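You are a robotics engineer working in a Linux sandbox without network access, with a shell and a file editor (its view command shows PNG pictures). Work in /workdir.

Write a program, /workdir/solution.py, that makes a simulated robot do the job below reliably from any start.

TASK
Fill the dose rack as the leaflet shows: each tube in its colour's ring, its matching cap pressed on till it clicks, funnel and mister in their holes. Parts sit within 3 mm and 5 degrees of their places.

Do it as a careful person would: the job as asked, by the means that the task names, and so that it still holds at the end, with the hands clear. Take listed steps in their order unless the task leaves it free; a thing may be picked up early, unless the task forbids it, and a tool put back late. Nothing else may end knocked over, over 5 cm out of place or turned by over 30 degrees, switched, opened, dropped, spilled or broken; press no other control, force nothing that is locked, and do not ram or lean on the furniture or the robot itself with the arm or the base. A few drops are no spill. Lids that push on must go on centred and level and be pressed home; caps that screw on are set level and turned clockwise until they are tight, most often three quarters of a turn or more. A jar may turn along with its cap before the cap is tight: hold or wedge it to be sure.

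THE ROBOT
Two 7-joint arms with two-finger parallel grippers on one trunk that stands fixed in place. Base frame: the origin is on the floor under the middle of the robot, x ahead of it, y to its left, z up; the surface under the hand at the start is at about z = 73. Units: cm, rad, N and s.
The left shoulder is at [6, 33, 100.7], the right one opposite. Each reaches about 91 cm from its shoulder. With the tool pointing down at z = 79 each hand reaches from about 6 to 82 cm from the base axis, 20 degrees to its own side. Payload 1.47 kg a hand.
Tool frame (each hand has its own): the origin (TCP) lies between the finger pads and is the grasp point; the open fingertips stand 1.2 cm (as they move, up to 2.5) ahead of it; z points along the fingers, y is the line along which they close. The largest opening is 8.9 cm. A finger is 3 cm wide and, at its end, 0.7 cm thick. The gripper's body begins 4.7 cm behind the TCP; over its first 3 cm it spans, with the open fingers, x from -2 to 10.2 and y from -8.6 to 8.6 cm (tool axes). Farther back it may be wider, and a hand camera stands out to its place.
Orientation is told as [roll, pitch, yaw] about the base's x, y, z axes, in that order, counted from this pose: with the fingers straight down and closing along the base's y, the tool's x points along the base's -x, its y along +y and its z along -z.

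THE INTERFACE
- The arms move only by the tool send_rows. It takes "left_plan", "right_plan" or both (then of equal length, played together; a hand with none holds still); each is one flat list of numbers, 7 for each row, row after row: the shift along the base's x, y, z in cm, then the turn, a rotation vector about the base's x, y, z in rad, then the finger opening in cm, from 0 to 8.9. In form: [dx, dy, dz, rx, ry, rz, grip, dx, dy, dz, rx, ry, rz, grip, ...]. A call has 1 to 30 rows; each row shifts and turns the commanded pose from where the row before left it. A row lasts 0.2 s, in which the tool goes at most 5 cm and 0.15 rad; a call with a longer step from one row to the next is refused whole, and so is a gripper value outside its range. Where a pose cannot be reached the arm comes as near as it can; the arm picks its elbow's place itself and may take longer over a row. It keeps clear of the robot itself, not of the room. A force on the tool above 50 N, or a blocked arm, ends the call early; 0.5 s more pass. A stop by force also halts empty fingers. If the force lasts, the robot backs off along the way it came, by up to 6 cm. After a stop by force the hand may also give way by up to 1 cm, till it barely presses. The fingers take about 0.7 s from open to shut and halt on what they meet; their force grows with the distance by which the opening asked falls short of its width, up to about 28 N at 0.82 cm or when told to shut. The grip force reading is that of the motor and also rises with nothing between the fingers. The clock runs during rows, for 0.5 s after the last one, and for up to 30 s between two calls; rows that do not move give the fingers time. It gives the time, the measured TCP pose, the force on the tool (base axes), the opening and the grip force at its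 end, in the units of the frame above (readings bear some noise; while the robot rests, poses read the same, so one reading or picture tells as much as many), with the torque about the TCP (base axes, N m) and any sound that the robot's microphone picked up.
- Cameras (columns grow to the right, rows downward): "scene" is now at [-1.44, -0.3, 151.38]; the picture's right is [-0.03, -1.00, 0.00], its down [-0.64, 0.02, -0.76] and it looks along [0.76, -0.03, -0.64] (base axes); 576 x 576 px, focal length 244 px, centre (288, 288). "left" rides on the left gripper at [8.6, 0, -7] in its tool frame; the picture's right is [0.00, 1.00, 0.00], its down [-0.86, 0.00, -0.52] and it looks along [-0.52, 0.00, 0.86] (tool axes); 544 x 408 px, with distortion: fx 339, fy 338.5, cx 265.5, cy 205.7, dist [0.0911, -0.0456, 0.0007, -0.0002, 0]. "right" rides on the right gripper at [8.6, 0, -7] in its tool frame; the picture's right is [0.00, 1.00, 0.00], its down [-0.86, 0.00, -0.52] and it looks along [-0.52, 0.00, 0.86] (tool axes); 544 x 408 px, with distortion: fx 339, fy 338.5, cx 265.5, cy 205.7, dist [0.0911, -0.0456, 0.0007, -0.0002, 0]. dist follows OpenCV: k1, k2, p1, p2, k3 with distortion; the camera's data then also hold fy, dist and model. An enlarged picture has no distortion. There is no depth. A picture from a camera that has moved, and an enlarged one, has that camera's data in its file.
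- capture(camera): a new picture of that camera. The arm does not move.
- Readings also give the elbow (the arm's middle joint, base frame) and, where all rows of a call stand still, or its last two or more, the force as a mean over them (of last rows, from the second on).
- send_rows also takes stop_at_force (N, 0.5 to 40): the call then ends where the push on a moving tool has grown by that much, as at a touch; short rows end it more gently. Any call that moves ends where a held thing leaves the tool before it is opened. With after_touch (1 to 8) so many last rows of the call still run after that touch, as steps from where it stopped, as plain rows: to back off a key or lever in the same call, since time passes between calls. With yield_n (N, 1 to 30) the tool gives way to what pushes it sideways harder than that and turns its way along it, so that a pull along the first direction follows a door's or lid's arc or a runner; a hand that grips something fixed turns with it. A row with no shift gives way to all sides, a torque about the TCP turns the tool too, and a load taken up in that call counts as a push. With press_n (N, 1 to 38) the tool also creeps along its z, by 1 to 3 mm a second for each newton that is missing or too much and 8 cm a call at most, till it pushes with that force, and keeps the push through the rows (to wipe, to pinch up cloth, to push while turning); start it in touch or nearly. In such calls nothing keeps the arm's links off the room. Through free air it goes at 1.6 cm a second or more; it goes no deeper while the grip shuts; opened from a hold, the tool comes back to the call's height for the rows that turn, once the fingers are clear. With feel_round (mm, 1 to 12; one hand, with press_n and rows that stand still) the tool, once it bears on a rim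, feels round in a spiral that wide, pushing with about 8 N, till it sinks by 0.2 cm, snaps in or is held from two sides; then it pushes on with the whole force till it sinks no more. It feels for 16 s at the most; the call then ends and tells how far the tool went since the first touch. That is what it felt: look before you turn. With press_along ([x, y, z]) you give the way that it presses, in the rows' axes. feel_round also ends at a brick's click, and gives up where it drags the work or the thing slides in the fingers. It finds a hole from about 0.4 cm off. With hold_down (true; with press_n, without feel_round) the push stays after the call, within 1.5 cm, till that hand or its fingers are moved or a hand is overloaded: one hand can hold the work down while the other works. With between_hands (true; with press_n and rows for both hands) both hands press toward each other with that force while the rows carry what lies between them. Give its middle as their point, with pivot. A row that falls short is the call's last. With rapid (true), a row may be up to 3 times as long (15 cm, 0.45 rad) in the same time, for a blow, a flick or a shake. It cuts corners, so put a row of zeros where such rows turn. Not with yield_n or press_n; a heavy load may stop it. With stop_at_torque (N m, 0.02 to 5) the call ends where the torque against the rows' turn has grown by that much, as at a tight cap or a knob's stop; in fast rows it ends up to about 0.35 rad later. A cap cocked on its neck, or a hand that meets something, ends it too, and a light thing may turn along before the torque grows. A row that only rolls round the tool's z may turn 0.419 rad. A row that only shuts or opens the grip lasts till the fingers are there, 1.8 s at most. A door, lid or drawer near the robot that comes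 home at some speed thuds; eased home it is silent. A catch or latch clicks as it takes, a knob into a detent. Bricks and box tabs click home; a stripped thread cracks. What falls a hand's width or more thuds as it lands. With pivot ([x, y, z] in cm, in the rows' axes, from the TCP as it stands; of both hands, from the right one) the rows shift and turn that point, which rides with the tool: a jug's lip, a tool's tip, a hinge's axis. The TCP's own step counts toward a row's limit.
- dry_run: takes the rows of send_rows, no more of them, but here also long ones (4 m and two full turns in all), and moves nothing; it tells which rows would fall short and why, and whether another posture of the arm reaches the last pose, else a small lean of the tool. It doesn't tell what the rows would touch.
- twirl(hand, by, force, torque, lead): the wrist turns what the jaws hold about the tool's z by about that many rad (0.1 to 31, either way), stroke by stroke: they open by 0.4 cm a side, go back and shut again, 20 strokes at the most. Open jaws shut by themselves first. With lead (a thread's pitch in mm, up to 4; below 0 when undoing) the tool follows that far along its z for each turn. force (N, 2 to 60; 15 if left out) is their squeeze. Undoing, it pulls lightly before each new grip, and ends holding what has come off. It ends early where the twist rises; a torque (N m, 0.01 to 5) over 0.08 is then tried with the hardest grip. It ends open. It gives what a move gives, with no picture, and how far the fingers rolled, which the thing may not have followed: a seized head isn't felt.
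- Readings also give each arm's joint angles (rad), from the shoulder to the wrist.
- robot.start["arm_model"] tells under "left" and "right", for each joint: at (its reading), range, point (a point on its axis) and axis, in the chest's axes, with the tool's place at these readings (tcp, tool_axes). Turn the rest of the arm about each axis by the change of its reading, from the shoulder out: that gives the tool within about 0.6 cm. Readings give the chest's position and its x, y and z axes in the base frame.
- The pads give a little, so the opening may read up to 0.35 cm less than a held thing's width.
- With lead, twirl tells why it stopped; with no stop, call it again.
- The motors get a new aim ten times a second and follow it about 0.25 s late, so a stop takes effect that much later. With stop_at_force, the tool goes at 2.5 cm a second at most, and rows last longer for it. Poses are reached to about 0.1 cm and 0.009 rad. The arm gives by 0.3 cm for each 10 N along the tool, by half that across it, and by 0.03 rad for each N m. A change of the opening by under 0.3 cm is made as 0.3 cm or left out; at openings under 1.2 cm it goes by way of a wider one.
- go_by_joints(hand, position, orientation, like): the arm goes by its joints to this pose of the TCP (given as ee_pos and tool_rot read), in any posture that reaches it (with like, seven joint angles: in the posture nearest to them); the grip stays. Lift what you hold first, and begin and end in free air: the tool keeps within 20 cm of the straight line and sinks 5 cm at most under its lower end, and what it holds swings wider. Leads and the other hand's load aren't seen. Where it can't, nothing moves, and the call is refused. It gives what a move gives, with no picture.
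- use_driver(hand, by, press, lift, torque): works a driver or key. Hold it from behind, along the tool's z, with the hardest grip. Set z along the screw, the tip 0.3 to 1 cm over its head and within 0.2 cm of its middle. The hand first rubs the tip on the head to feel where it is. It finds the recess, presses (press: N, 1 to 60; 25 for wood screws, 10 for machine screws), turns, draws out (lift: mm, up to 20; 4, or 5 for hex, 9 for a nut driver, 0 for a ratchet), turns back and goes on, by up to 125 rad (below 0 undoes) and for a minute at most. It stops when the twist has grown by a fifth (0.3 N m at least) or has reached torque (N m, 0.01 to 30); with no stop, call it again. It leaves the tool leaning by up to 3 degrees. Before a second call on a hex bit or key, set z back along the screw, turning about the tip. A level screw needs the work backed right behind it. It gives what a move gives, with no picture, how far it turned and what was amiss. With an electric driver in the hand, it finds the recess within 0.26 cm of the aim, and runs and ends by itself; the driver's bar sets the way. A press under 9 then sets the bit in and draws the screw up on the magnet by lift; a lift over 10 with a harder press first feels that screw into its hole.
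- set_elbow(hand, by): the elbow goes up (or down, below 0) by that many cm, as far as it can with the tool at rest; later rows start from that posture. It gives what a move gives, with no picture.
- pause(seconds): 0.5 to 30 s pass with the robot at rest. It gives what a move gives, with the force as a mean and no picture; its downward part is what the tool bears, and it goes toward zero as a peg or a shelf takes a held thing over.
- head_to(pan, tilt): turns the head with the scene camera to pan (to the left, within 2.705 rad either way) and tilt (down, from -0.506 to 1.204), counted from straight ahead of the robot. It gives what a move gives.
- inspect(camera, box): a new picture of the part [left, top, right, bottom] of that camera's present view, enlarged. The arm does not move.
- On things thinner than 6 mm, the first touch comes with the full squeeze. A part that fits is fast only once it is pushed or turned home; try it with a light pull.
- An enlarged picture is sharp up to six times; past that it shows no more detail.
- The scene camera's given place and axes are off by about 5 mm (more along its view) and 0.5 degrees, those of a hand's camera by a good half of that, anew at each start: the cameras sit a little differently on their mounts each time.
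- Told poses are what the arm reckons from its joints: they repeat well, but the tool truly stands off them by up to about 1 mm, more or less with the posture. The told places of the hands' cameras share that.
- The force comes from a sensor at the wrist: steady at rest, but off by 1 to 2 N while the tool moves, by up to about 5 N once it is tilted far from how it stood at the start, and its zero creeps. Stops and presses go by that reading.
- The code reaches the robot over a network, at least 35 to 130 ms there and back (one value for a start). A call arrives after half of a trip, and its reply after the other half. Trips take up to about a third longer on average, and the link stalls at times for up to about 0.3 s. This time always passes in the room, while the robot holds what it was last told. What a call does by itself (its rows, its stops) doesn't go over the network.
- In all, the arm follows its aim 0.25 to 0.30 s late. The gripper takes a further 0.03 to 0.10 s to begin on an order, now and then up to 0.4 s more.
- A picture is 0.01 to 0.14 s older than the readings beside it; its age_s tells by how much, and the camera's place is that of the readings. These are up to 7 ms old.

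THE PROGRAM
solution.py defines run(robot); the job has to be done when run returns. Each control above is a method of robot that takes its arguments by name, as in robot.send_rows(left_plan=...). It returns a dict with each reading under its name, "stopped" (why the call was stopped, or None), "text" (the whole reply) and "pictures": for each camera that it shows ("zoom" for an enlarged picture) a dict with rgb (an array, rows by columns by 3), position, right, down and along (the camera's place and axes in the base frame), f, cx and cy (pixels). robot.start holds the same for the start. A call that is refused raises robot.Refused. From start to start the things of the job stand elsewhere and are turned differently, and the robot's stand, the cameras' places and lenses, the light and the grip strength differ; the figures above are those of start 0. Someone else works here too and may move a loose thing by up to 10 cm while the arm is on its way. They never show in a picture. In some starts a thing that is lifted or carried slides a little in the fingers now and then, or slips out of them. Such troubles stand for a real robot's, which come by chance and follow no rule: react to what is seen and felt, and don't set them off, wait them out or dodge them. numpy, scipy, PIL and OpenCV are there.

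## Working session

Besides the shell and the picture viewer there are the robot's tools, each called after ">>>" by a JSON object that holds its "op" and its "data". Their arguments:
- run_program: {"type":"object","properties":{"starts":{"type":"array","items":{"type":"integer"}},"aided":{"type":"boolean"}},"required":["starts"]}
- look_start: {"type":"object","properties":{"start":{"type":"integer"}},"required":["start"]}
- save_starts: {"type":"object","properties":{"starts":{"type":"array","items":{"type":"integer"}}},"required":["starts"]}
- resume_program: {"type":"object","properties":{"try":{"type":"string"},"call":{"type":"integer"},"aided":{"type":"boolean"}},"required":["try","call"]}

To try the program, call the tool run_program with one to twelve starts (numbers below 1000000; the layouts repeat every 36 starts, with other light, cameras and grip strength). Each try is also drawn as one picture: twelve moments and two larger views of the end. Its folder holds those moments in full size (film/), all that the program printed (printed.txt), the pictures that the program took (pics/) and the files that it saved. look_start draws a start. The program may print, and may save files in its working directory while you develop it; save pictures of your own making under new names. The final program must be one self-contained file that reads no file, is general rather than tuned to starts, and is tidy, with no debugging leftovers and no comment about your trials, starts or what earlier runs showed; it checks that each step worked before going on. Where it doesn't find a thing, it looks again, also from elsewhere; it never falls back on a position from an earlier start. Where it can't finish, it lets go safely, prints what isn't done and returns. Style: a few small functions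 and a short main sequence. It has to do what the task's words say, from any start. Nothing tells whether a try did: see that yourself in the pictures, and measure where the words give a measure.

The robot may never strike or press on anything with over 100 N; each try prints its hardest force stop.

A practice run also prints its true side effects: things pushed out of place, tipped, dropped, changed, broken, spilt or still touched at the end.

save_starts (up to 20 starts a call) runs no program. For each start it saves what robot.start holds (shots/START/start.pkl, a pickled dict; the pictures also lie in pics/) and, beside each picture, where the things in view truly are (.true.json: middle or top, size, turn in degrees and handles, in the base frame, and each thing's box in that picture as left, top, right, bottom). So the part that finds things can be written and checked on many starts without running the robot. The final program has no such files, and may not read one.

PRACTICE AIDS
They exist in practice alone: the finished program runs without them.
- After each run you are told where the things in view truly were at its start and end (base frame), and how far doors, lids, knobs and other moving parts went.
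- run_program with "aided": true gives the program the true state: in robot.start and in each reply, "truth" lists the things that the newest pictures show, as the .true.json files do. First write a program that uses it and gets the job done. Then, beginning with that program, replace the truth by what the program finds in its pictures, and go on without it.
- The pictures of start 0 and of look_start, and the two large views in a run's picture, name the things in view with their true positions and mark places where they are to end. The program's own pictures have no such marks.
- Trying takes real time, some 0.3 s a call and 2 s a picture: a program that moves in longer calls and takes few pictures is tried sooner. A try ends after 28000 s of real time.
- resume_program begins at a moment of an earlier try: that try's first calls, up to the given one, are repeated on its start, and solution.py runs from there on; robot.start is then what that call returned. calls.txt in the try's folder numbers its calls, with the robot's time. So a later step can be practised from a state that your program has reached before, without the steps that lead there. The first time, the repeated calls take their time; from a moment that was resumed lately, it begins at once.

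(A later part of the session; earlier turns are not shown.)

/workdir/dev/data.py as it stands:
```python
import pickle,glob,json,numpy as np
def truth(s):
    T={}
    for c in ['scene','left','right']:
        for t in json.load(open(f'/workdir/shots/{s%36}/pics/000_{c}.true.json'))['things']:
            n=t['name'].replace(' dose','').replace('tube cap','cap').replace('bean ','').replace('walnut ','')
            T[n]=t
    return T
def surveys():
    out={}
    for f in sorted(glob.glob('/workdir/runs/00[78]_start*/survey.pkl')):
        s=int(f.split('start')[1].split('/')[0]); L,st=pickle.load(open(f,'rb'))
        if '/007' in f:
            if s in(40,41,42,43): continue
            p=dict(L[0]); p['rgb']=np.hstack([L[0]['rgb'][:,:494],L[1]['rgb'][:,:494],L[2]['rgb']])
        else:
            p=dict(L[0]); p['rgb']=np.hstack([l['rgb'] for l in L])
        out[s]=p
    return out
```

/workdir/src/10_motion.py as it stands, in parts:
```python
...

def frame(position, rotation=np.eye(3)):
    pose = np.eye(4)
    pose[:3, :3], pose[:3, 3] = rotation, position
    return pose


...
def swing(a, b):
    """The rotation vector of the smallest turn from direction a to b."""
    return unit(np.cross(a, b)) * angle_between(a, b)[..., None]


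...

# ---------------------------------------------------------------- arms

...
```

View /workdir/mine/m.png

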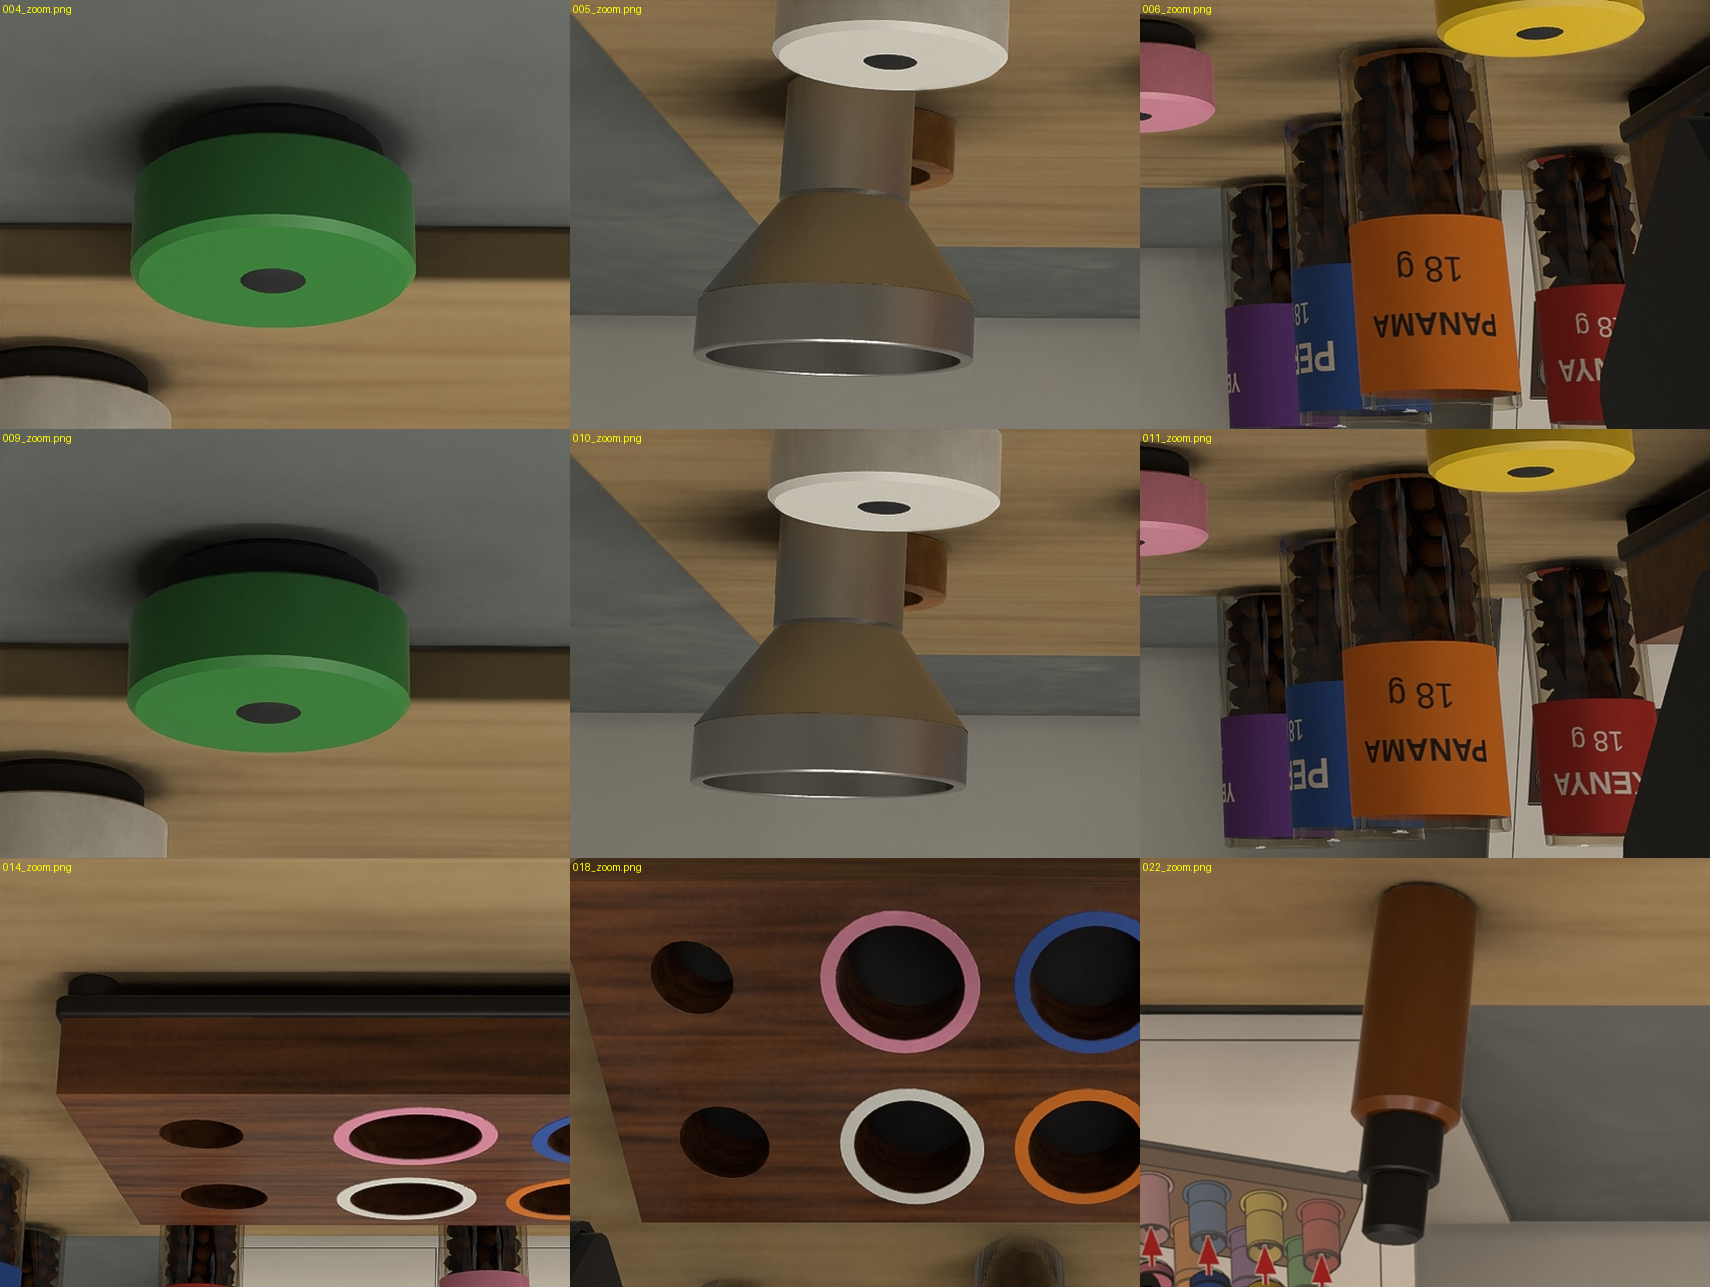

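```bash
cd /workdir; python - <<'E'
s=open('src/10_motion.py').read()
i=s.index('# ---------------------------------------------------------------- arms')
open('src/10_geometry.py','w').write(s[:i]); open('src/40_arms.py','w').write(s[i:])
E
mv src/10_motion.py dev/old_motion.py
cat > src/00_head.py <<'E'
"""Fills the dose rack in the leaflet's order: tubes, caps, mister and funnel.

Things are found by fitting their outlines to pictures. Each trip of a hand is planned from a
fresh survey. A part that no grip can take straight to its place is set down and gripped anew.
Lengths are in cm, angles in rad, forces in N; poses are 4 x 4 matrices in the base frame.
"""
import heapq
from dataclasses import dataclass, field

import cv2
import numpy as np
from scipy.optimize import least_squares
from scipy.spatial.transform import Rotation

UP = np.array([0., 0, 1])
TABLE, MAT_THICKNESS = 73., 1.

FINGERS_DOWN = np.diag([-1., 1, -1])
SHOULDER = np.array([6, 33, 100.7])
PARK = np.array([32., 54, 102])
WIDE = 8.9

BACK_ROW = ("white", "orange", "purple", "green")
FRONT_ROW = ("pink", "blue", "yellow", "red")
STEPS = [[f"{colour} {kind}" for colour in row]
         for row in (BACK_ROW, FRONT_ROW) for kind in ("tube", "cap")] + [["mister"], ["funnel"]]

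# The rack's frame lies in the middle of its top face, with x toward the back row.
RACK_HEIGHT, HOLE_DEPTH = 3.5, 2.2
RINGS = {colour: (x, -5.5 + 5.733 * i)
         for x, row in ((3, BACK_ROW), (-3, FRONT_ROW)) for i, colour in enumerate(row)}
PLAIN_HOLES = {"mister": (-3, -11.65, 1.19), "funnel": (3, -11.65, 1.435)}

# Hue, its tolerance, least and most saturation, least and most brightness (the table has 1).
PAINTS = {
    "red": (3, 8, .55, 1, .45, 9), "orange": (25, 6, .7, 1, .65, 9),
    "yellow": (46, 6, .65, 1, .5, 9), "green": (120, 20, .35, 1, .3, 9),
    "blue": (222, 14, .4, 1, .35, 9), "purple": (276, 16, .35, 1, .3, 9),
    "pink": (343, 10, .27, .55, .6, 9), "white": (0, 180, 0, .2, .9, 9),
    "amber": (23, 6, .65, 1, .35, 1), "black": (0, 180, 0, .45, 0, .55),
    "beans": (0, 180, 0, 1, 0, .5), "metal": (0, 180, 0, .35, .3, 9),
    "walnut": (16, 7, .35, .8, .35, 1.1), "mat": (34, 6, .3, .6, .6, 9),
}


E
cat > src/10_geometry.py <<'E'
# ---------------------------------------------------------------- geometry

def unit(v):
    return v / np.maximum(np.linalg.norm(v, axis=-1, keepdims=True), 1e-9)


def turn(rotvec):
    rotvec = np.array(rotvec, float)
    return Rotation.from_rotvec(rotvec.reshape(-1, 3)).as_matrix().reshape(rotvec.shape + (3,))


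def wrap(angle):
    return (angle + np.pi) % (2 * np.pi) - np.pi


def frame(position=(0, 0, 0), rotation=np.eye(3)):
    """One pose or an array of poses."""
    position = np.asarray(position)
    pose = np.zeros(np.broadcast_shapes(position.shape[:-1], rotation.shape[:-2]) + (4, 4))
    pose[..., :3, :3], pose[..., :3, 3], pose[..., 3, 3] = rotation, position, 1
    return pose


def spins(count):
    """Evenly spaced turns about z."""
    return frame(rotation=turn(np.outer(np.arange(count) * 2 * np.pi / count, UP)))


def rotate(pose, vectors):
    return np.asarray(vectors) @ np.swapaxes(pose[..., :3, :3], -1, -2)


def apply(pose, points):
    return rotate(pose, points) + (pose[..., None, :3, 3] if pose.ndim > 2 else pose[:3, 3])


def shifted(pose, by):
    return frame(pose[..., :3, 3] + by, pose[..., :3, :3])


def nudged(pose, twist, pivot):
    """The pose shifted by twist[:3] and turned about the pivot by twist[3:]."""
    motion = frame(pivot + twist[..., :3], turn(twist[..., 3:]))
    return motion @ shifted(pose, -pivot)


def angle_between(a, b):
    return np.arccos(np.clip(np.sum(a * b, axis=-1), -1, 1))


def swing(a, b):
    """The rotation vector of the smallest turn from direction a to b."""
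    return unit(np.cross(a, b)) * angle_between(a, b)[..., None]


def grid(*ticks):
    return np.stack(np.meshgrid(*ticks, indexing="ij"), -1).reshape(-1, len(ticks)).astype(float)


def steps(low, high, step):
    return np.linspace(low, high, int(np.ceil(abs(high - low) / step - 1e-9)) + 1)


def box_points(xs, ys, zs, step):
    """Points on the faces of a box."""
    points = grid(*(steps(*span, step) for span in (xs, ys, zs)))
    return points[((points == points.min(0)) | (points == points.max(0))).any(1)]


def circle(radius, z, count):
    a = (np.arange(count) + .5) * 2 * np.pi / count
    return np.column_stack([radius * np.cos(a), radius * np.sin(a), np.full(count, float(z))])


E
cat > src/20_shapes.py <<'E'
# ---------------------------------------------------------------- shapes
# A shape offers its edges and its painted skin as seen from an eye. Edges run anticlockwise
# round their paint. Both come as (points, directions, weights, paints), for many poses at once.

def paint_rows(names):
    return np.array([PAINTS[name] for name in names], np.float32)


class Lathe:
    """A solid of revolution about z. Profile rows: radius, height, paint up to the next row."""

    def __init__(self, *profile):
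        self.r, self.z = np.array([row[:2] for row in profile], float).T
        paints = [row[2] for row in profile[:-1]]
        self.normals = unit(np.column_stack([np.diff(self.z), -np.diff(self.r)]))
        self.middle = UP * self.z.max() / 2
        self.hull = np.vstack([circle(*self.at(band, share), int(self.at(band, share)[0] * 12) + 1)
                               for band in range(len(paints))
                               for share in np.linspace(0, 1, int(self.length(band) * 2) + 2)])
        edges, skin = [], []
        for band, paint in enumerate(paints):
            if paint:
                skin += self.skin_rows(band, paint)
            if paint and paint != "beans":
                edges += self.edge_rows(band, paints)
        self.edge_table, self.skin_table = np.array(edges), np.array(skin)

    def at(self, band, share):
        return [v[band] + share * (v[band + 1] - v[band]) for v in (self.r, self.z)]

    def length(self, band):
        return np.hypot(np.diff(self.r)[band], np.diff(self.z)[band])

    def skin_rows(self, band, paint):
        """Rows of band, radius, height, azimuth and paint."""
        count = int(self.length(band) * self.at(band, .5)[0] * 16) + 1
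        return [[band, *self.at(band, (i + .5) / count), i * 2.4, *PAINTS[paint]] for i in range(count)]

    def edge_rows(self, band, paints):
        """Rows of band, radius, height, azimuth (none on a flank), sense, twin band and paint."""
        rows, paint = [], paints[band]
        for end, sense in ((0, 1), (1, -1)):
            radius, height = self.at(band, end)
            twin = band - sense
            twin = twin if 0 <= twin < len(paints) and paints[twin] == paint != "metal" else -1
            count = int(radius * 20)
            rows += [[band, radius, height, (i + .5) * 2 * np.pi / count, sense, twin] for i in range(count)]
            count = int(self.length(band) * 3) if self.normals[band, 0] else 0
            rows += [[band, *self.at(band, (i + .5) / count), np.nan, sense, -1] for i in range(count)]
        return [[*row, *PAINTS[paint]] for row in rows]

    def facing(self, poses, eye):
        """The poses spun so that the eye is on their x side, its place, and each band's horizon."""
        x, y, z = np.einsum("nji,nj->in", poses[:, :3, :3], eye - poses[:, :3, 3])
        poses = poses @ frame(rotation=turn(np.outer(np.arctan2(y, x), UP)))
        x, z = np.hypot(x, y)[:, None], z[:, None]
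        radial, axial = self.normals.T
        horizon = (radial * self.r[:-1] - axial * (z - self.z[:-1])) / (radial * x + 1e-9)
        return poses, x, z, horizon

    def exposed(self, points, x, z):
        """Whether no wider part of the solid lies between these points and the eye."""
        free = np.ones(points.shape[:-1], bool)
        for radius, height in zip(self.r[1:-1], self.z[1:-1]):
            t = (height - points[..., 2]) / (z - points[..., 2] + 1e-9)
            gap = np.hypot(points[..., 0] + t * (x - points[..., 0]), points[..., 1] * (1 - t))
            free &= (t < 1e-4) | (t > 1) | (gap > radius - .02)
        return free

    def edges(self, poses, eye, stride=1):
        table = self.edge_table[::stride]
        band, twin = table[:, [0, 5]].T.astype(int)
        radius, height, azimuth, sense = table[:, 1:5].T
        poses, x, z, horizon = self.facing(poses, eye)
        flank, limit = np.isnan(azimuth), horizon[:, band]
        azimuth = np.where(flank, sense * np.arccos(np.clip(limit, -1, 1)), azimuth)
        cos, sin = np.cos(azimuth), np.sin(azimuth)
        shown = np.where(flank, abs(limit) < 1, (cos > limit) & ((twin < 0) | (cos < horizon[:, twin])))
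        radial, axial = self.normals[band].T
        points = np.stack([radius * cos, radius * sin, height + 0 * cos], -1)
        along = np.where(flank[:, None], np.stack([-axial * cos, -axial * sin, radial + 0 * cos], -1),
                         np.stack([-sin, cos, 0 * cos], -1)) * sense[:, None]
        return apply(poses, points), rotate(poses, along), shown & self.exposed(points, x, z), table[:, 6:]

    def skin(self, poses, eye, stride=1):
        table = self.skin_table[::stride]
        radius, height, azimuth = table[:, 1:4].T
        radial, axial = self.normals[table[:, 0].astype(int)].T
        poses, x, z, _ = self.facing(poses, eye)
        local = np.column_stack([radius * np.cos(azimuth), radius * np.sin(azimuth), height])
        normals = rotate(poses, np.column_stack([radial * np.cos(azimuth), radial * np.sin(azimuth), axial]))
        points = apply(poses, local)
        weights = np.clip(np.sum(normals * unit(eye - points), -1) - .2, 0, 1)
        return points, normals, weights * self.exposed(local + 0 * points, x, z), table[:, 4:]


class Board:
    """A slab below the plane z = 0, with a painted face that may have rings and holes."""

    def __init__(self, size, paint, rings=(), holes=()):
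        x, y, thickness = size[0] / 2, size[1] / 2, size[2]
        self.half, self.middle = np.array([x, y]), np.zeros(3)
        self.hull = box_points((-x, x), (-y, y), (-thickness, 0), .6)
        corners = np.array([[x, -y, 0], [x, y, 0], [-x, y, 0], [-x, -y, 0], [x, -y, 0]])
        edges = [[*point, *unit(b - a), *PAINTS[paint]] for a, b in zip(corners, corners[1:])
                 for point in np.linspace(a, b, 26)[1:-1]]
        face = grid(np.linspace(-x, x, 11)[1:-1], np.linspace(-y, y, 11)[1:-1], [0])
        skin = []
        for *centre, radius in holes:
            edges += self.round_edge(centre, radius, -1, paint)
            face = face[np.linalg.norm(face[:, :2] - centre, axis=1) > radius + .7]
        for colour, centre in rings:
            edges += self.round_edge(centre, 1.89, -1, colour) + self.round_edge(centre, 2.34, 1, colour)
            skin += [[*point, *PAINTS[colour]] for point in circle(2.1, 0, 11) + [*centre, 0]]
            face = face[np.linalg.norm(face[:, :2] - centre, axis=1) > 2.6]
        self.edge_table = np.array(edges)
        self.skin_table = np.array(skin + [[*point, *PAINTS[paint]] for point in face])

    @staticmethod
    def round_edge(centre, radius, sense, paint):
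        return [[*(radius * way + [*centre, 0]), *(sense * np.cross(UP, way)), *PAINTS[paint]]
                for way in circle(1, 0, 23)]

    def edges(self, poses, eye, stride=1):
        table = self.edge_table[::stride]
        shown = np.ones((len(poses), len(table)), bool)
        return apply(poses, table[:, :3]), rotate(poses, table[:, 3:6]), shown, table[:, 6:]

    def skin(self, poses, eye, stride=1):
        table = self.skin_table[::stride]
        return apply(poses, table[:, :3]), UP, np.ones((len(poses), len(table))), table[:, 3:]


def tube_shape(colour):
    return Lathe((0, 0, None), (1.8, 0, None), (1.8, .8, "beans"), (1.8, 4.1, colour),
                 (1.8, 8.1, None), (1.8, 8.4, None), (0, 8.4))


def cap_shape(colour):
    return Lathe((0, 0, "beans"), (1.57, 0, None), (1.57, .7, colour), (1.95, .7, colour),
                 (1.95, 1.88, colour), (1.83, 2, colour), (.425, 2, "black"), (0, 2))


FUNNEL = Lathe((0, 0, None), (1.35, 0, "metal"), (1.35, 2.3, "metal"), (2.75, 4.5, "metal"),
               (2.75, 5.7, "metal"), (2.5, 5.7, None), (0, 5.7))
MISTER = Lathe((0, 0, "amber"), (1.1, 0, "amber"), (1.1, 4.7, "amber"), (.8, 4.85, "black"),
               (.8, 6.3, "black"), (.58, 6.3, "black"), (.58, 7.6, "black"), (0, 7.6))
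RACK = Board((12.4, 30, RACK_HEIGHT), "walnut", RINGS.items(), PLAIN_HOLES.values())
MAT = Board((36, 86, MAT_THICKNESS), "mat")
LEAFLET = Board((26, 37, .6), "white")


E
cat > src/30_vision.py <<'E'
# ---------------------------------------------------------------- vision

def ramp(value, low, high, soft):
    return np.clip(np.minimum(value - low, high - value) / soft + 1, 0, 1)


def likeness(rgb, paint):
    """How well colours match paints, from 0 to 1."""
    hsv = cv2.cvtColor(rgb.reshape(1, -1, 3), cv2.COLOR_RGB2HSV).reshape(rgb.shape)
    hue, slack, least_sat, most_sat, least, most = np.moveaxis(np.asarray(paint, np.float32), -1, 0)
    return (ramp((hsv[..., 0] - hue + 180) % 360 - 180, -slack, slack, 7)
            * ramp(hsv[..., 1], least_sat, most_sat, .12) * ramp(hsv[..., 2], least, most, .25))


class View:
    """An undistorted picture with its camera's pose and colours corrected."""

    def __init__(self, picture, mount, grey):
        axes = np.column_stack([picture[key] for key in ("right", "down", "along")])
        self.told = frame(picture["position"], Rotation.from_matrix(axes).as_matrix())
        self.pose = self.told @ mount
        self.f, self.centre = picture["f"], np.array([picture["cx"], picture["cy"]]) - .5
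        self.rgb = cv2.GaussianBlur((picture["rgb"] / grey).astype(np.float32), (0, 0), .6)
        self.size = np.array(self.rgb.shape[1::-1])
        self.depths = np.full(self.size[::-1] // 4 + 1, np.inf, np.float32)

    @property
    def eye(self):
        return self.pose[:3, 3]

    def project(self, points):
        local = (points - self.eye) @ self.pose[:3, :3]
        depth = np.maximum(local[..., 2], .1)
        return local[..., :2] * (self.f / depth)[..., None] + self.centre, depth

    def on_level(self, pixels, z):
        rays = rotate(self.pose, np.column_stack([(pixels - self.centre) / self.f, np.ones(len(pixels))]))
        return self.eye + rays * ((z - self.eye[2]) / np.minimum(rays[:, 2], -1e-3))[:, None]

    def sample(self, pixels, image=None):
        image = self.rgb if image is None else image
        where = pixels.reshape(len(pixels), -1, 2).astype(np.float32)
        values = cv2.remap(image, where, None, cv2.INTER_LINEAR, borderMode=cv2.BORDER_REPLICATE)
        return values.reshape(pixels.shape[:-1] + image.shape[2:])

    def inside(self, pixels):
        return ((pixels > 3) & (pixels < self.size - 4)).all(-1)

    def screen(self, clouds):
        """Notes the point clouds of things that may hide what is sought."""
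        self.depths[:] = np.inf
        for cloud in clouds:
            pixels, depth = self.project(cloud)
            keep = self.inside(pixels) & (depth > 2)
            if keep.any():
                layer = np.full_like(self.depths, np.inf)
                np.minimum.at(layer, tuple((pixels[keep] // 4).astype(int).T[::-1]), depth[keep])
                width = int(.07 * self.f / np.median(depth[keep]) + .9) * 2 + 1
                self.depths = np.minimum(self.depths, cv2.erode(layer, np.ones((width, width))))

    def sees(self, pixels, depth):
        u, v = np.moveaxis(np.clip(pixels, 0, self.size - 1).astype(int) // 4, -1, 0)
        return self.inside(pixels) & (depth < self.depths[v, u] + .9)

    def busy(self, width):
        """The strongest colour step within so many pixels of each pixel, from 0 to 1."""
        step = np.hypot(*(np.linalg.norm(cv2.Sobel(self.rgb, -1, d, 1 - d), axis=2) for d in (0, 1)))
        width = int(width) * 2 + 1
        return cv2.blur(cv2.dilate(np.minimum(step / 1.2, 1), np.ones((width, width))), (width, width))


@dataclass
class Matches:
    """Where the edges of a shape were met in a picture, for each of several poses."""
    points: np.ndarray
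    normals: np.ndarray
    offsets: np.ndarray
    quality: np.ndarray
    shown: np.ndarray
    seen: np.ndarray
    slack: np.ndarray


def match_edges(view, shape, poses, reach):
    """Seeks across each edge, about `reach` cm either way, for a step that leaves its paint."""
    points, along, shown, paint = shape.edges(poses, view.eye)
    pixels, depth = view.project(points)
    tangents = unit(view.project(points + .01 * along)[0] - pixels)
    normals = tangents[..., ::-1] * [-1, 1]
    slack = np.maximum(reach * view.f / depth, 1.5)
    pitch = np.maximum(slack / 8, .8)
    taps = np.arange(-11, 12) * pitch[..., None]
    lines = pixels[..., None, :] + taps[..., None] * normals[..., None, :]
    aside = 1.5 * (pitch[..., None] * tangents)[..., None, :]
    rgb = (view.sample(lines + aside) + view.sample(lines) + view.sample(lines - aside)) / 3
    rise = np.linalg.norm(rgb[..., 2:, :] - rgb[..., :-2, :], axis=-1)
    before, here, after = rise[..., 1:-3], rise[..., 2:-2], rise[..., 3:-1]
    painted = likeness(rgb, paint[:, None])
    inner = np.maximum(painted[..., 1:-5], painted[..., :-6])
    quality = here / (here + .07) * inner * (1 - .4 * painted[..., 6:]) * (here >= np.maximum(before, after))
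    offsets = taps[..., 3:-3] + pitch[..., None] * np.clip(
        (after - before) / np.maximum(4 * here - 2 * before - 2 * after, 1e-6), -.5, .5)
    best = np.argmax(quality / (1 + (offsets / slack[..., None]) ** 2), -1)[..., None]
    offsets, quality = (np.take_along_axis(v, best, -1)[..., 0] for v in (offsets, quality))
    seen = shown & view.sees(pixels, depth)
    return Matches(points, normals, offsets, quality * seen, shown, seen, slack)


def fit(view, shape, poses, spread, axes=np.eye(3), reaches=(.9, .5, .3, .15, .08)):
    """Draws poses onto the edges in a picture. Spread: the likely shift and turn along the axes."""
    basis = np.kron(np.eye(2), axes) * spread
    moved = np.zeros((len(poses), 6))
    for reach in reaches:
        found = match_edges(view, shape, poses, reach)
        pivots = apply(poses, [shape.middle])
        pixels = view.project(found.points)[0]
        slopes = np.stack([np.sum((view.project(found.points + d)[0] - pixels) * found.normals, -1)
                           for d in np.eye(3) * .01], -1) / .01
        slopes = np.concatenate([slopes, np.cross(found.points - pivots, slopes)], -1) @ basis
        misses = found.offsets
        for scale in (1, .5, .33):
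            weights = found.quality / ((scale * found.slack) ** 2 + misses ** 2)
            pull = np.swapaxes(slopes * weights[..., None], 1, 2)
            step = np.linalg.solve(pull @ slopes + np.eye(6), pull @ found.offsets[..., None] - moved[..., None])
            misses = found.offsets - (slopes @ step)[..., 0]
        moved += step[..., 0]
        poses = nudged(poses, step[..., 0] @ basis.T, pivots[:, 0])
    return poses


def share(values, seen, shown):
    """The mean over what is seen; a mostly hidden thing earns less."""
    return np.sum(values * seen, -1) / np.maximum(np.maximum(seen.sum(-1), .45 * shown.sum(-1)), 1e-6)


def skin_score(view, shape, poses, stride=1):
    points, _, weights, paint = shape.skin(poses, view.eye, stride)
    pixels, depth = view.project(points)
    return share(likeness(view.sample(pixels), paint), weights * view.sees(pixels, depth), weights)


def score(view, shape, poses):
    """How well poses explain a picture (0 to 1), and what share of their outline is in sight."""
    found = match_edges(view, shape, poses, .1)
    edges = share(found.quality / (1 + (found.offsets / found.slack) ** 4), found.seen, found.shown)
    return edges * skin_score(view, shape, poses), found.seen.sum(-1) / np.maximum(found.shown.sum(-1), 1)


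def search(view, shape, poses, spread, axes=np.eye(3), keep=16):
    """Fits the most promising of many poses; gives the best and its score."""
    if len(poses) > keep:
        rough = np.concatenate([skin_score(view, shape, some, 3)
                                for some in np.array_split(poses, len(poses) // 3000 + 1)])
        order = np.argsort(-rough)[:3000]
        points, _, shown, _ = shape.edges(poses[order], view.eye, 3)
        pixels, depth = view.project(points)
        busy = view.sample(pixels, view.busy(.2 * view.f / np.median(depth)))
        rough = rough[order] * share(busy, shown & view.sees(pixels, depth), shown) ** 2
        poses = poses[order[np.argsort(-rough)[:keep]]]
    poses = fit(view, shape, poses, spread, axes)
    scores = score(view, shape, poses)[0]
    return poses[np.argmax(scores)], scores.max()


E
cat > dev/vis.py <<'E'
import glob,json,sys,time
from PIL import Image
sys.path.insert(0,'/workdir/dev')
from data import truth,surveys
for f in sorted(glob.glob('/workdir/src/*.py')): exec(compile(open(f).read(),f,'exec'))
def loadpic(f):
    p=json.load(open(f[:-4]+'.json')); im=np.array(Image.open(f).convert('RGB'))
    if 'dist' in p:
        K=np.array([[p['f'],0,p['cx']-.5],[0,p['fy'],p['cy']-.5],[0,0,1]]); K2=K.copy(); K2[1,1]=p['f']
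        im=cv2.undistort(im,K,np.array(p['dist'],float),None,K2)
    p['rgb']=im; return p
def canvas(view,k=1): return cv2.resize(np.clip(view.rgb*120,0,255).astype(np.uint8),None,fx=k,fy=k,interpolation=cv2.INTER_CUBIC)
def draw(im,view,shape,pose,k=1,text=None,col=(0,255,255)):
    m=match_edges(view,shape,pose[None],.1); px=view.project(m.points[0])[0]
    for p,s,sh,q,o,sl in zip(px,m.seen[0],m.shown[0],m.quality[0],m.offsets[0],m.slack[0]):
        if sh and abs(p).max()<5000: cv2.circle(im,tuple(((p+.5)*k*16-8).astype(int)),int(10*max(1,k/1.5)),(col if q>.3 and abs(o)<sl else (255,0,255)) if s else (0,0,255),-1,cv2.LINE_AA,4)
    if text:
        p=view.project(apply(pose,shape.middle))[0]*k
        cv2.putText(im,text,(int(p[0])-20,int(p[1])+45),0,.4,(255,255,255),1,cv2.LINE_AA)
E
cat > /tmp/a.py <<'E'
exec(open('/workdir/dev/vis.py').read())
S=surveys()
for s in S:
    p=S[s]; v=View(p,np.eye(4),1.)
    g=np.median(v.sample(v.project(grid(np.arange(32,42),np.arange(-35,35),[73]))[0]),0)
    v=View(p,np.eye(4),g); T=truth(s)
    px=grid(np.arange(0,v.size[0],6),np.arange(0,v.size[1],6))
    t=time.time()
    pts=v.on_level(px[likeness(v.sample(px),PAINTS['walnut'])>.8],77.5); pts=pts[(pts[:,0]<80)&(abs(pts[:,1])<45)]; c=np.median(pts,0)
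    H=(frame(c+grid(steps(-6,6,1),steps(-6,6,1),[0]))[:,None]@spins(72)).reshape(-1,4,4)
    P,sc=search(v,RACK,H,[2,2,.2,.03,.03,.2])
    r=T['rack']; t1=time.time()-t
    pts=v.on_level(px[likeness(v.sample(px),PAINTS['mat'])>.8],74); pts=pts[(pts[:,0]<90)&(abs(pts[:,1])<60)]
    # mat edges by profile
    c=np.median(pts,0)
    M,ms=search(v,MAT,frame(c+grid(steps(-8,8,1),steps(-8,8,1),[0])),[2,2,.01,.001,.001,.05])
    m=match_edges(v,MAT,M[None],2.5); px2=v.project(m.points[0])[0]+m.normals[0]*m.offsets[0][:,None]; w=v.on_level(px2,74).reshape(4,24,3)
    e=[np.median(w[0,:,0]),np.median(w[1,:,1]),np.median(w[2,:,0]),np.median(w[3,:,1])]
    print(s,f'rack {sc:.2f} {t1:.1f}s',(P[:3,3]-r['centre']).round(2),round(np.degrees(wrap(np.arctan2(P[1,0],P[0,0])-np.radians(r['yaw']+90))),1),r['tilt'],round(np.degrees(angle_between(P[:3,2],UP)),1),f'| mat {ms:.2f}',np.round(e,1),round(e[0]-e[2],1),round(e[1]-e[3],1))
E
python /tmp/a.py
```

```text
36 rack 0.85 0.3s [-0.52  0.32  1.49] -0.1 0 0.3 | mat 0.22 [ 81.5  34.7  49.2 -49. ] 32.2 83.7
37 rack 0.84 0.3s [ 0.29 -0.36  2.49] 0.0 2 2.3 | mat 0.24 [ 83.2  44.2  50.  -40.4] 33.2 84.6
38 rack 0.80 0.3s [0.95 0.27 2.81] 0.6 2 2.2 | mat 0.27 [ 79.3  30.4  45.9 -54.8] 33.4 85.2
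39 rack 0.85 0.3s [-0.04 -0.63  0.95] 0.1 0 0.2 | mat 0.24 [ 75.9  38.5  42.9 -44.7] 33.0 83.2
44 rack 0.84 0.3s [ 0.66 -0.92  2.1 ] -0.2 0 0.6 | mat 0.24 [ 77.9  28.6  45.  -56. ] 32.9 84.6
45 rack 0.84 0.3s [ 0.16 -0.07  2.92] 0.4 0 0.5 | mat 0.27 [ 78.3  34.9  45.  -50.4] 33.2 85.4
46 rack 0.83 0.3s [-0.82 -1.09  1.54] -0.0 0 0.5 | mat 0.22 [ 75.6  28.3  42.7 -55.4] 32.9 83.7
47 rack 0.84 0.2s [0.09 0.25 1.15] -0.1 0 0.4 | mat 0.23 [ 76.9  44.6  44.6 -38.8] 32.3 83.4
41 rack 0.86 0.3s [0.64 0.09 1.74] 0.0 0 0.3 | mat 0.26 [ 77.5  44.7  44.6 -39.3] 32.9 84.0
43 rack 0.86 0.3s [ 0.05 -0.08  1.93] -0.3 2 1.6 | mat 0.26 [ 77.2  44.2  44.2 -39.9] 33.1 84.1
48 rack 0.83 0.3s [-1.03 -0.18  0.9 ] -0.3 0 0.7 | mat 0.22 [ 74.6  38.9  41.7 -44.3] 32.9 83.2
49 rack 0.85 0.2s [0.87 0.25 1.92] 0.3 0 0.3 | mat 0.26 [ 83.1  34.9  50.  -49.2] 33.1 84.2
52 rack 0.86 0.3s [ 1.43 -0.12  2.63] -0.0 0 1.1 | mat 0.26 [ 79.6  45.1  46.7 -40. ] 32.9 85.1
53 rack 0.85 0.2s [ 0.83 -0.5   1.2 ] 0.4 0 0.4 | mat 0.22 [ 81.7  38.4  49.  -44.8] 32.7 83.2
54 rack 0.85 0.2s [ 0.24 -1.25  2.23] -0.2 0 0.5 | mat 0.29 [ 77.7  33.4  44.6 -51.3] 33.0 84.7
55 rack 0.84 0.2s [-0.38 -0.13  1.81] -0.5 2 1.8 | mat 0.24 [ 76.5  44.4  43.6 -39.5] 33.0 84.0
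56 rack 0.85 0.2s [ 0.94 -1.22  1.93] -0.2 0 0.7 | mat 0.25 [ 78.1  43.1  45.2 -41.1] 32.9 84.2
57 rack 0.82 0.2s [ 0.21 -0.26  1.99] -1.2 2 1.8 | mat 0.28 [ 77.5  29.3  44.5 -54.9] 33.1 84.3
63 rack 0.83 0.3s [ 0.1  -0.22  1.41] -0.1 0 0.4 | mat 0.23 [ 81.5  44.   48.6 -39.4] 32.9 83.5
64 rack 0.86 0.2s [0.77 0.59 2.57] -0.0 0 1.1 | mat 0.26 [ 84.1  51.1  50.6 -34. ] 33.4 85.2
```

```bash
cd /workdir; sed -i 's/MAT = Board((36, 86, MAT_THICKNESS)/MAT = Board((33, 84, MAT_THICKNESS)/' src/20_shapes.py; cat > /tmp/a.py <<'E'
exec(open('/workdir/dev/vis.py').read())
S=surveys()
ims=[]
for s in list(S)[8:]:
    p=S[s]; v=View(p,np.eye(4),1.)
    g=np.median(v.sample(v.project(grid(np.arange(32,42),np.arange(-35,35),[73]))[0]),0)
    v=View(p,np.eye(4),g); T=truth(s)
    px=grid(np.arange(0,v.size[0],6),np.arange(0,v.size[1],6))
    pts=v.on_level(px[likeness(v.sample(px),PAINTS['mat'])>.8],74); pts=pts[(pts[:,0]<90)&(abs(pts[:,1])<60)]
    c=np.median(pts,0)
    M,ms=search(v,MAT,frame(c+grid(steps(-8,8,1),steps(-8,8,1),[0])),[2,2,1,.001,.001,.05])
    L0=frame(M[:3,3]+[27,7,12],turn([0,-1.3,0]))
    L,ls=search(v,LEAFLET,shifted(L0,grid(steps(-8,8,1),steps(-8,8,1),[0])),[2,2,1,.001,.2,.05])
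    m=match_edges(v,LEAFLET,L[None],2.5); px2=v.project(m.points[0])[0]+m.normals[0]*m.offsets[0][:,None]; w=v.on_level(px2,73).reshape(4,24,3)
    print(s,f'mat {ms:.2f}',M[:3,3].round(1),f'leaf {ls:.2f}',(L[:3,3]-M[:3,3]).round(1),Rotation.from_matrix(L[:3,:3]).as_rotvec().round(2),'foot',(w[2,[0,12,23],:2]-M[:2,3]).round(1).tolist(), v.sample(v.project(apply(L,[[-12.3,0,0]]))[0]).round(2))
    im=canvas(v); draw(im,v,MAT,M); draw(im,v,LEAFLET,L); ims.append(im)
Image.fromarray(np.vstack(ims[4:6])).save('mine/m.png')
E
python /tmp/a.py
```

```text
41 mat 0.42 [62.3  3.4 72.8] leaf 0.37 [22.3  3.8 12.7] [-0.   -1.06 -0.  ] foot [[17.3, 21.2], [17.3, 3.2], [20.8, -13.6]] [[1.24 1.15 1.09]]
43 mat 0.41 [60.9  2.2 74.1] leaf 0.35 [33.8  4.9 12.4] [ 0.04 -1.2   0.05] foot [[27.6, 21.8], [31.8, 4.1], [31.7, -12.5]] [[1.21 1.1  1.03]]
48 mat 0.37 [59.2 -2.6 73.1] leaf 0.34 [34.4  3.3 12.9] [ 0.03 -1.14  0.03] foot [[27.6, 20.2], [32.5, 2.5], [30.7, -14.0]] [[0.47 0.32 0.54]]
49 mat 0.46 [66.5 -7.1 74.2] leaf 0.51 [20.8  6.  13.2] [ 0.   -1.19  0.  ] foot [[18.5, 23.5], [18.5, 5.2], [18.6, -11.5]] [[1.43 1.35 1.3 ]]
52 mat 0.47 [62.1  2.5 75. ] leaf 0.32 [34.9 12.  12.3] [-0.   -1.06 -0.  ] foot [[31.4, 30.1], [32.0, 11.8], [33.2, -5.1]] [[1.54 1.44 1.38]]
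53 mat 0.40 [69.2 -4.7 70.7] leaf 0.44 [22.7  6.8 12.4] [ 0.02 -1.15  0.02] foot [[15.0, 23.3], [15.3, 6.0], [15.6, -9.9]] [[1.28 1.19 1.11]]
54 mat 0.44 [60.9 -8.9 74.6] leaf 0.47 [22.5 10.9 12.5] [-0.   -1.06  0.  ] foot [[19.0, 28.6], [19.1, 10.2], [19.0, -6.7]] [[1.52 1.4  1.32]]
55 mat 0.42 [60.1  2.5 74. ] leaf 0.38 [23.3  2.7 12.6] [ 0.01 -1.04  0.01] foot [[19.0, 20.4], [22.0, 2.2], [18.9, -14.7]] [[1.29 0.74 0.86]]
56 mat 0.40 [61.7  1.  74.2] leaf 0.33 [33.6  4.8 12.6] [ 0.05 -1.2   0.05] foot [[27.8, 21.7], [32.0, 4.0], [31.9, -12.7]] [[1.19 1.06 0.93]]
57 mat 0.39 [ 60.9 -12.8  74.3] leaf 0.43 [22.4  8.9 12.8] [-0.01 -1.04 -0.01] foot [[19.0, 26.5], [18.9, 8.1], [18.6, -8.9]] [[1.36 1.28 1.21]]
63 mat 0.40 [65.6  2.3 73.5] leaf 0.27 [33.8  4.8 11.7] [ 0.01 -1.11  0.01] foot [[27.6, 21.9], [30.5, 4.2], [28.3, -12.3]] [[0.67 0.56 0.29]]
64 mat 0.44 [66.4  8.4 75. ] leaf 0.56 [20.6  8.  11.5] [-0.02 -1.5  -0.03] foot [[20.9, 25.4], [20.3, 7.4], [19.7, -9.0]] [[1.36 1.26 1.2 ]]
```

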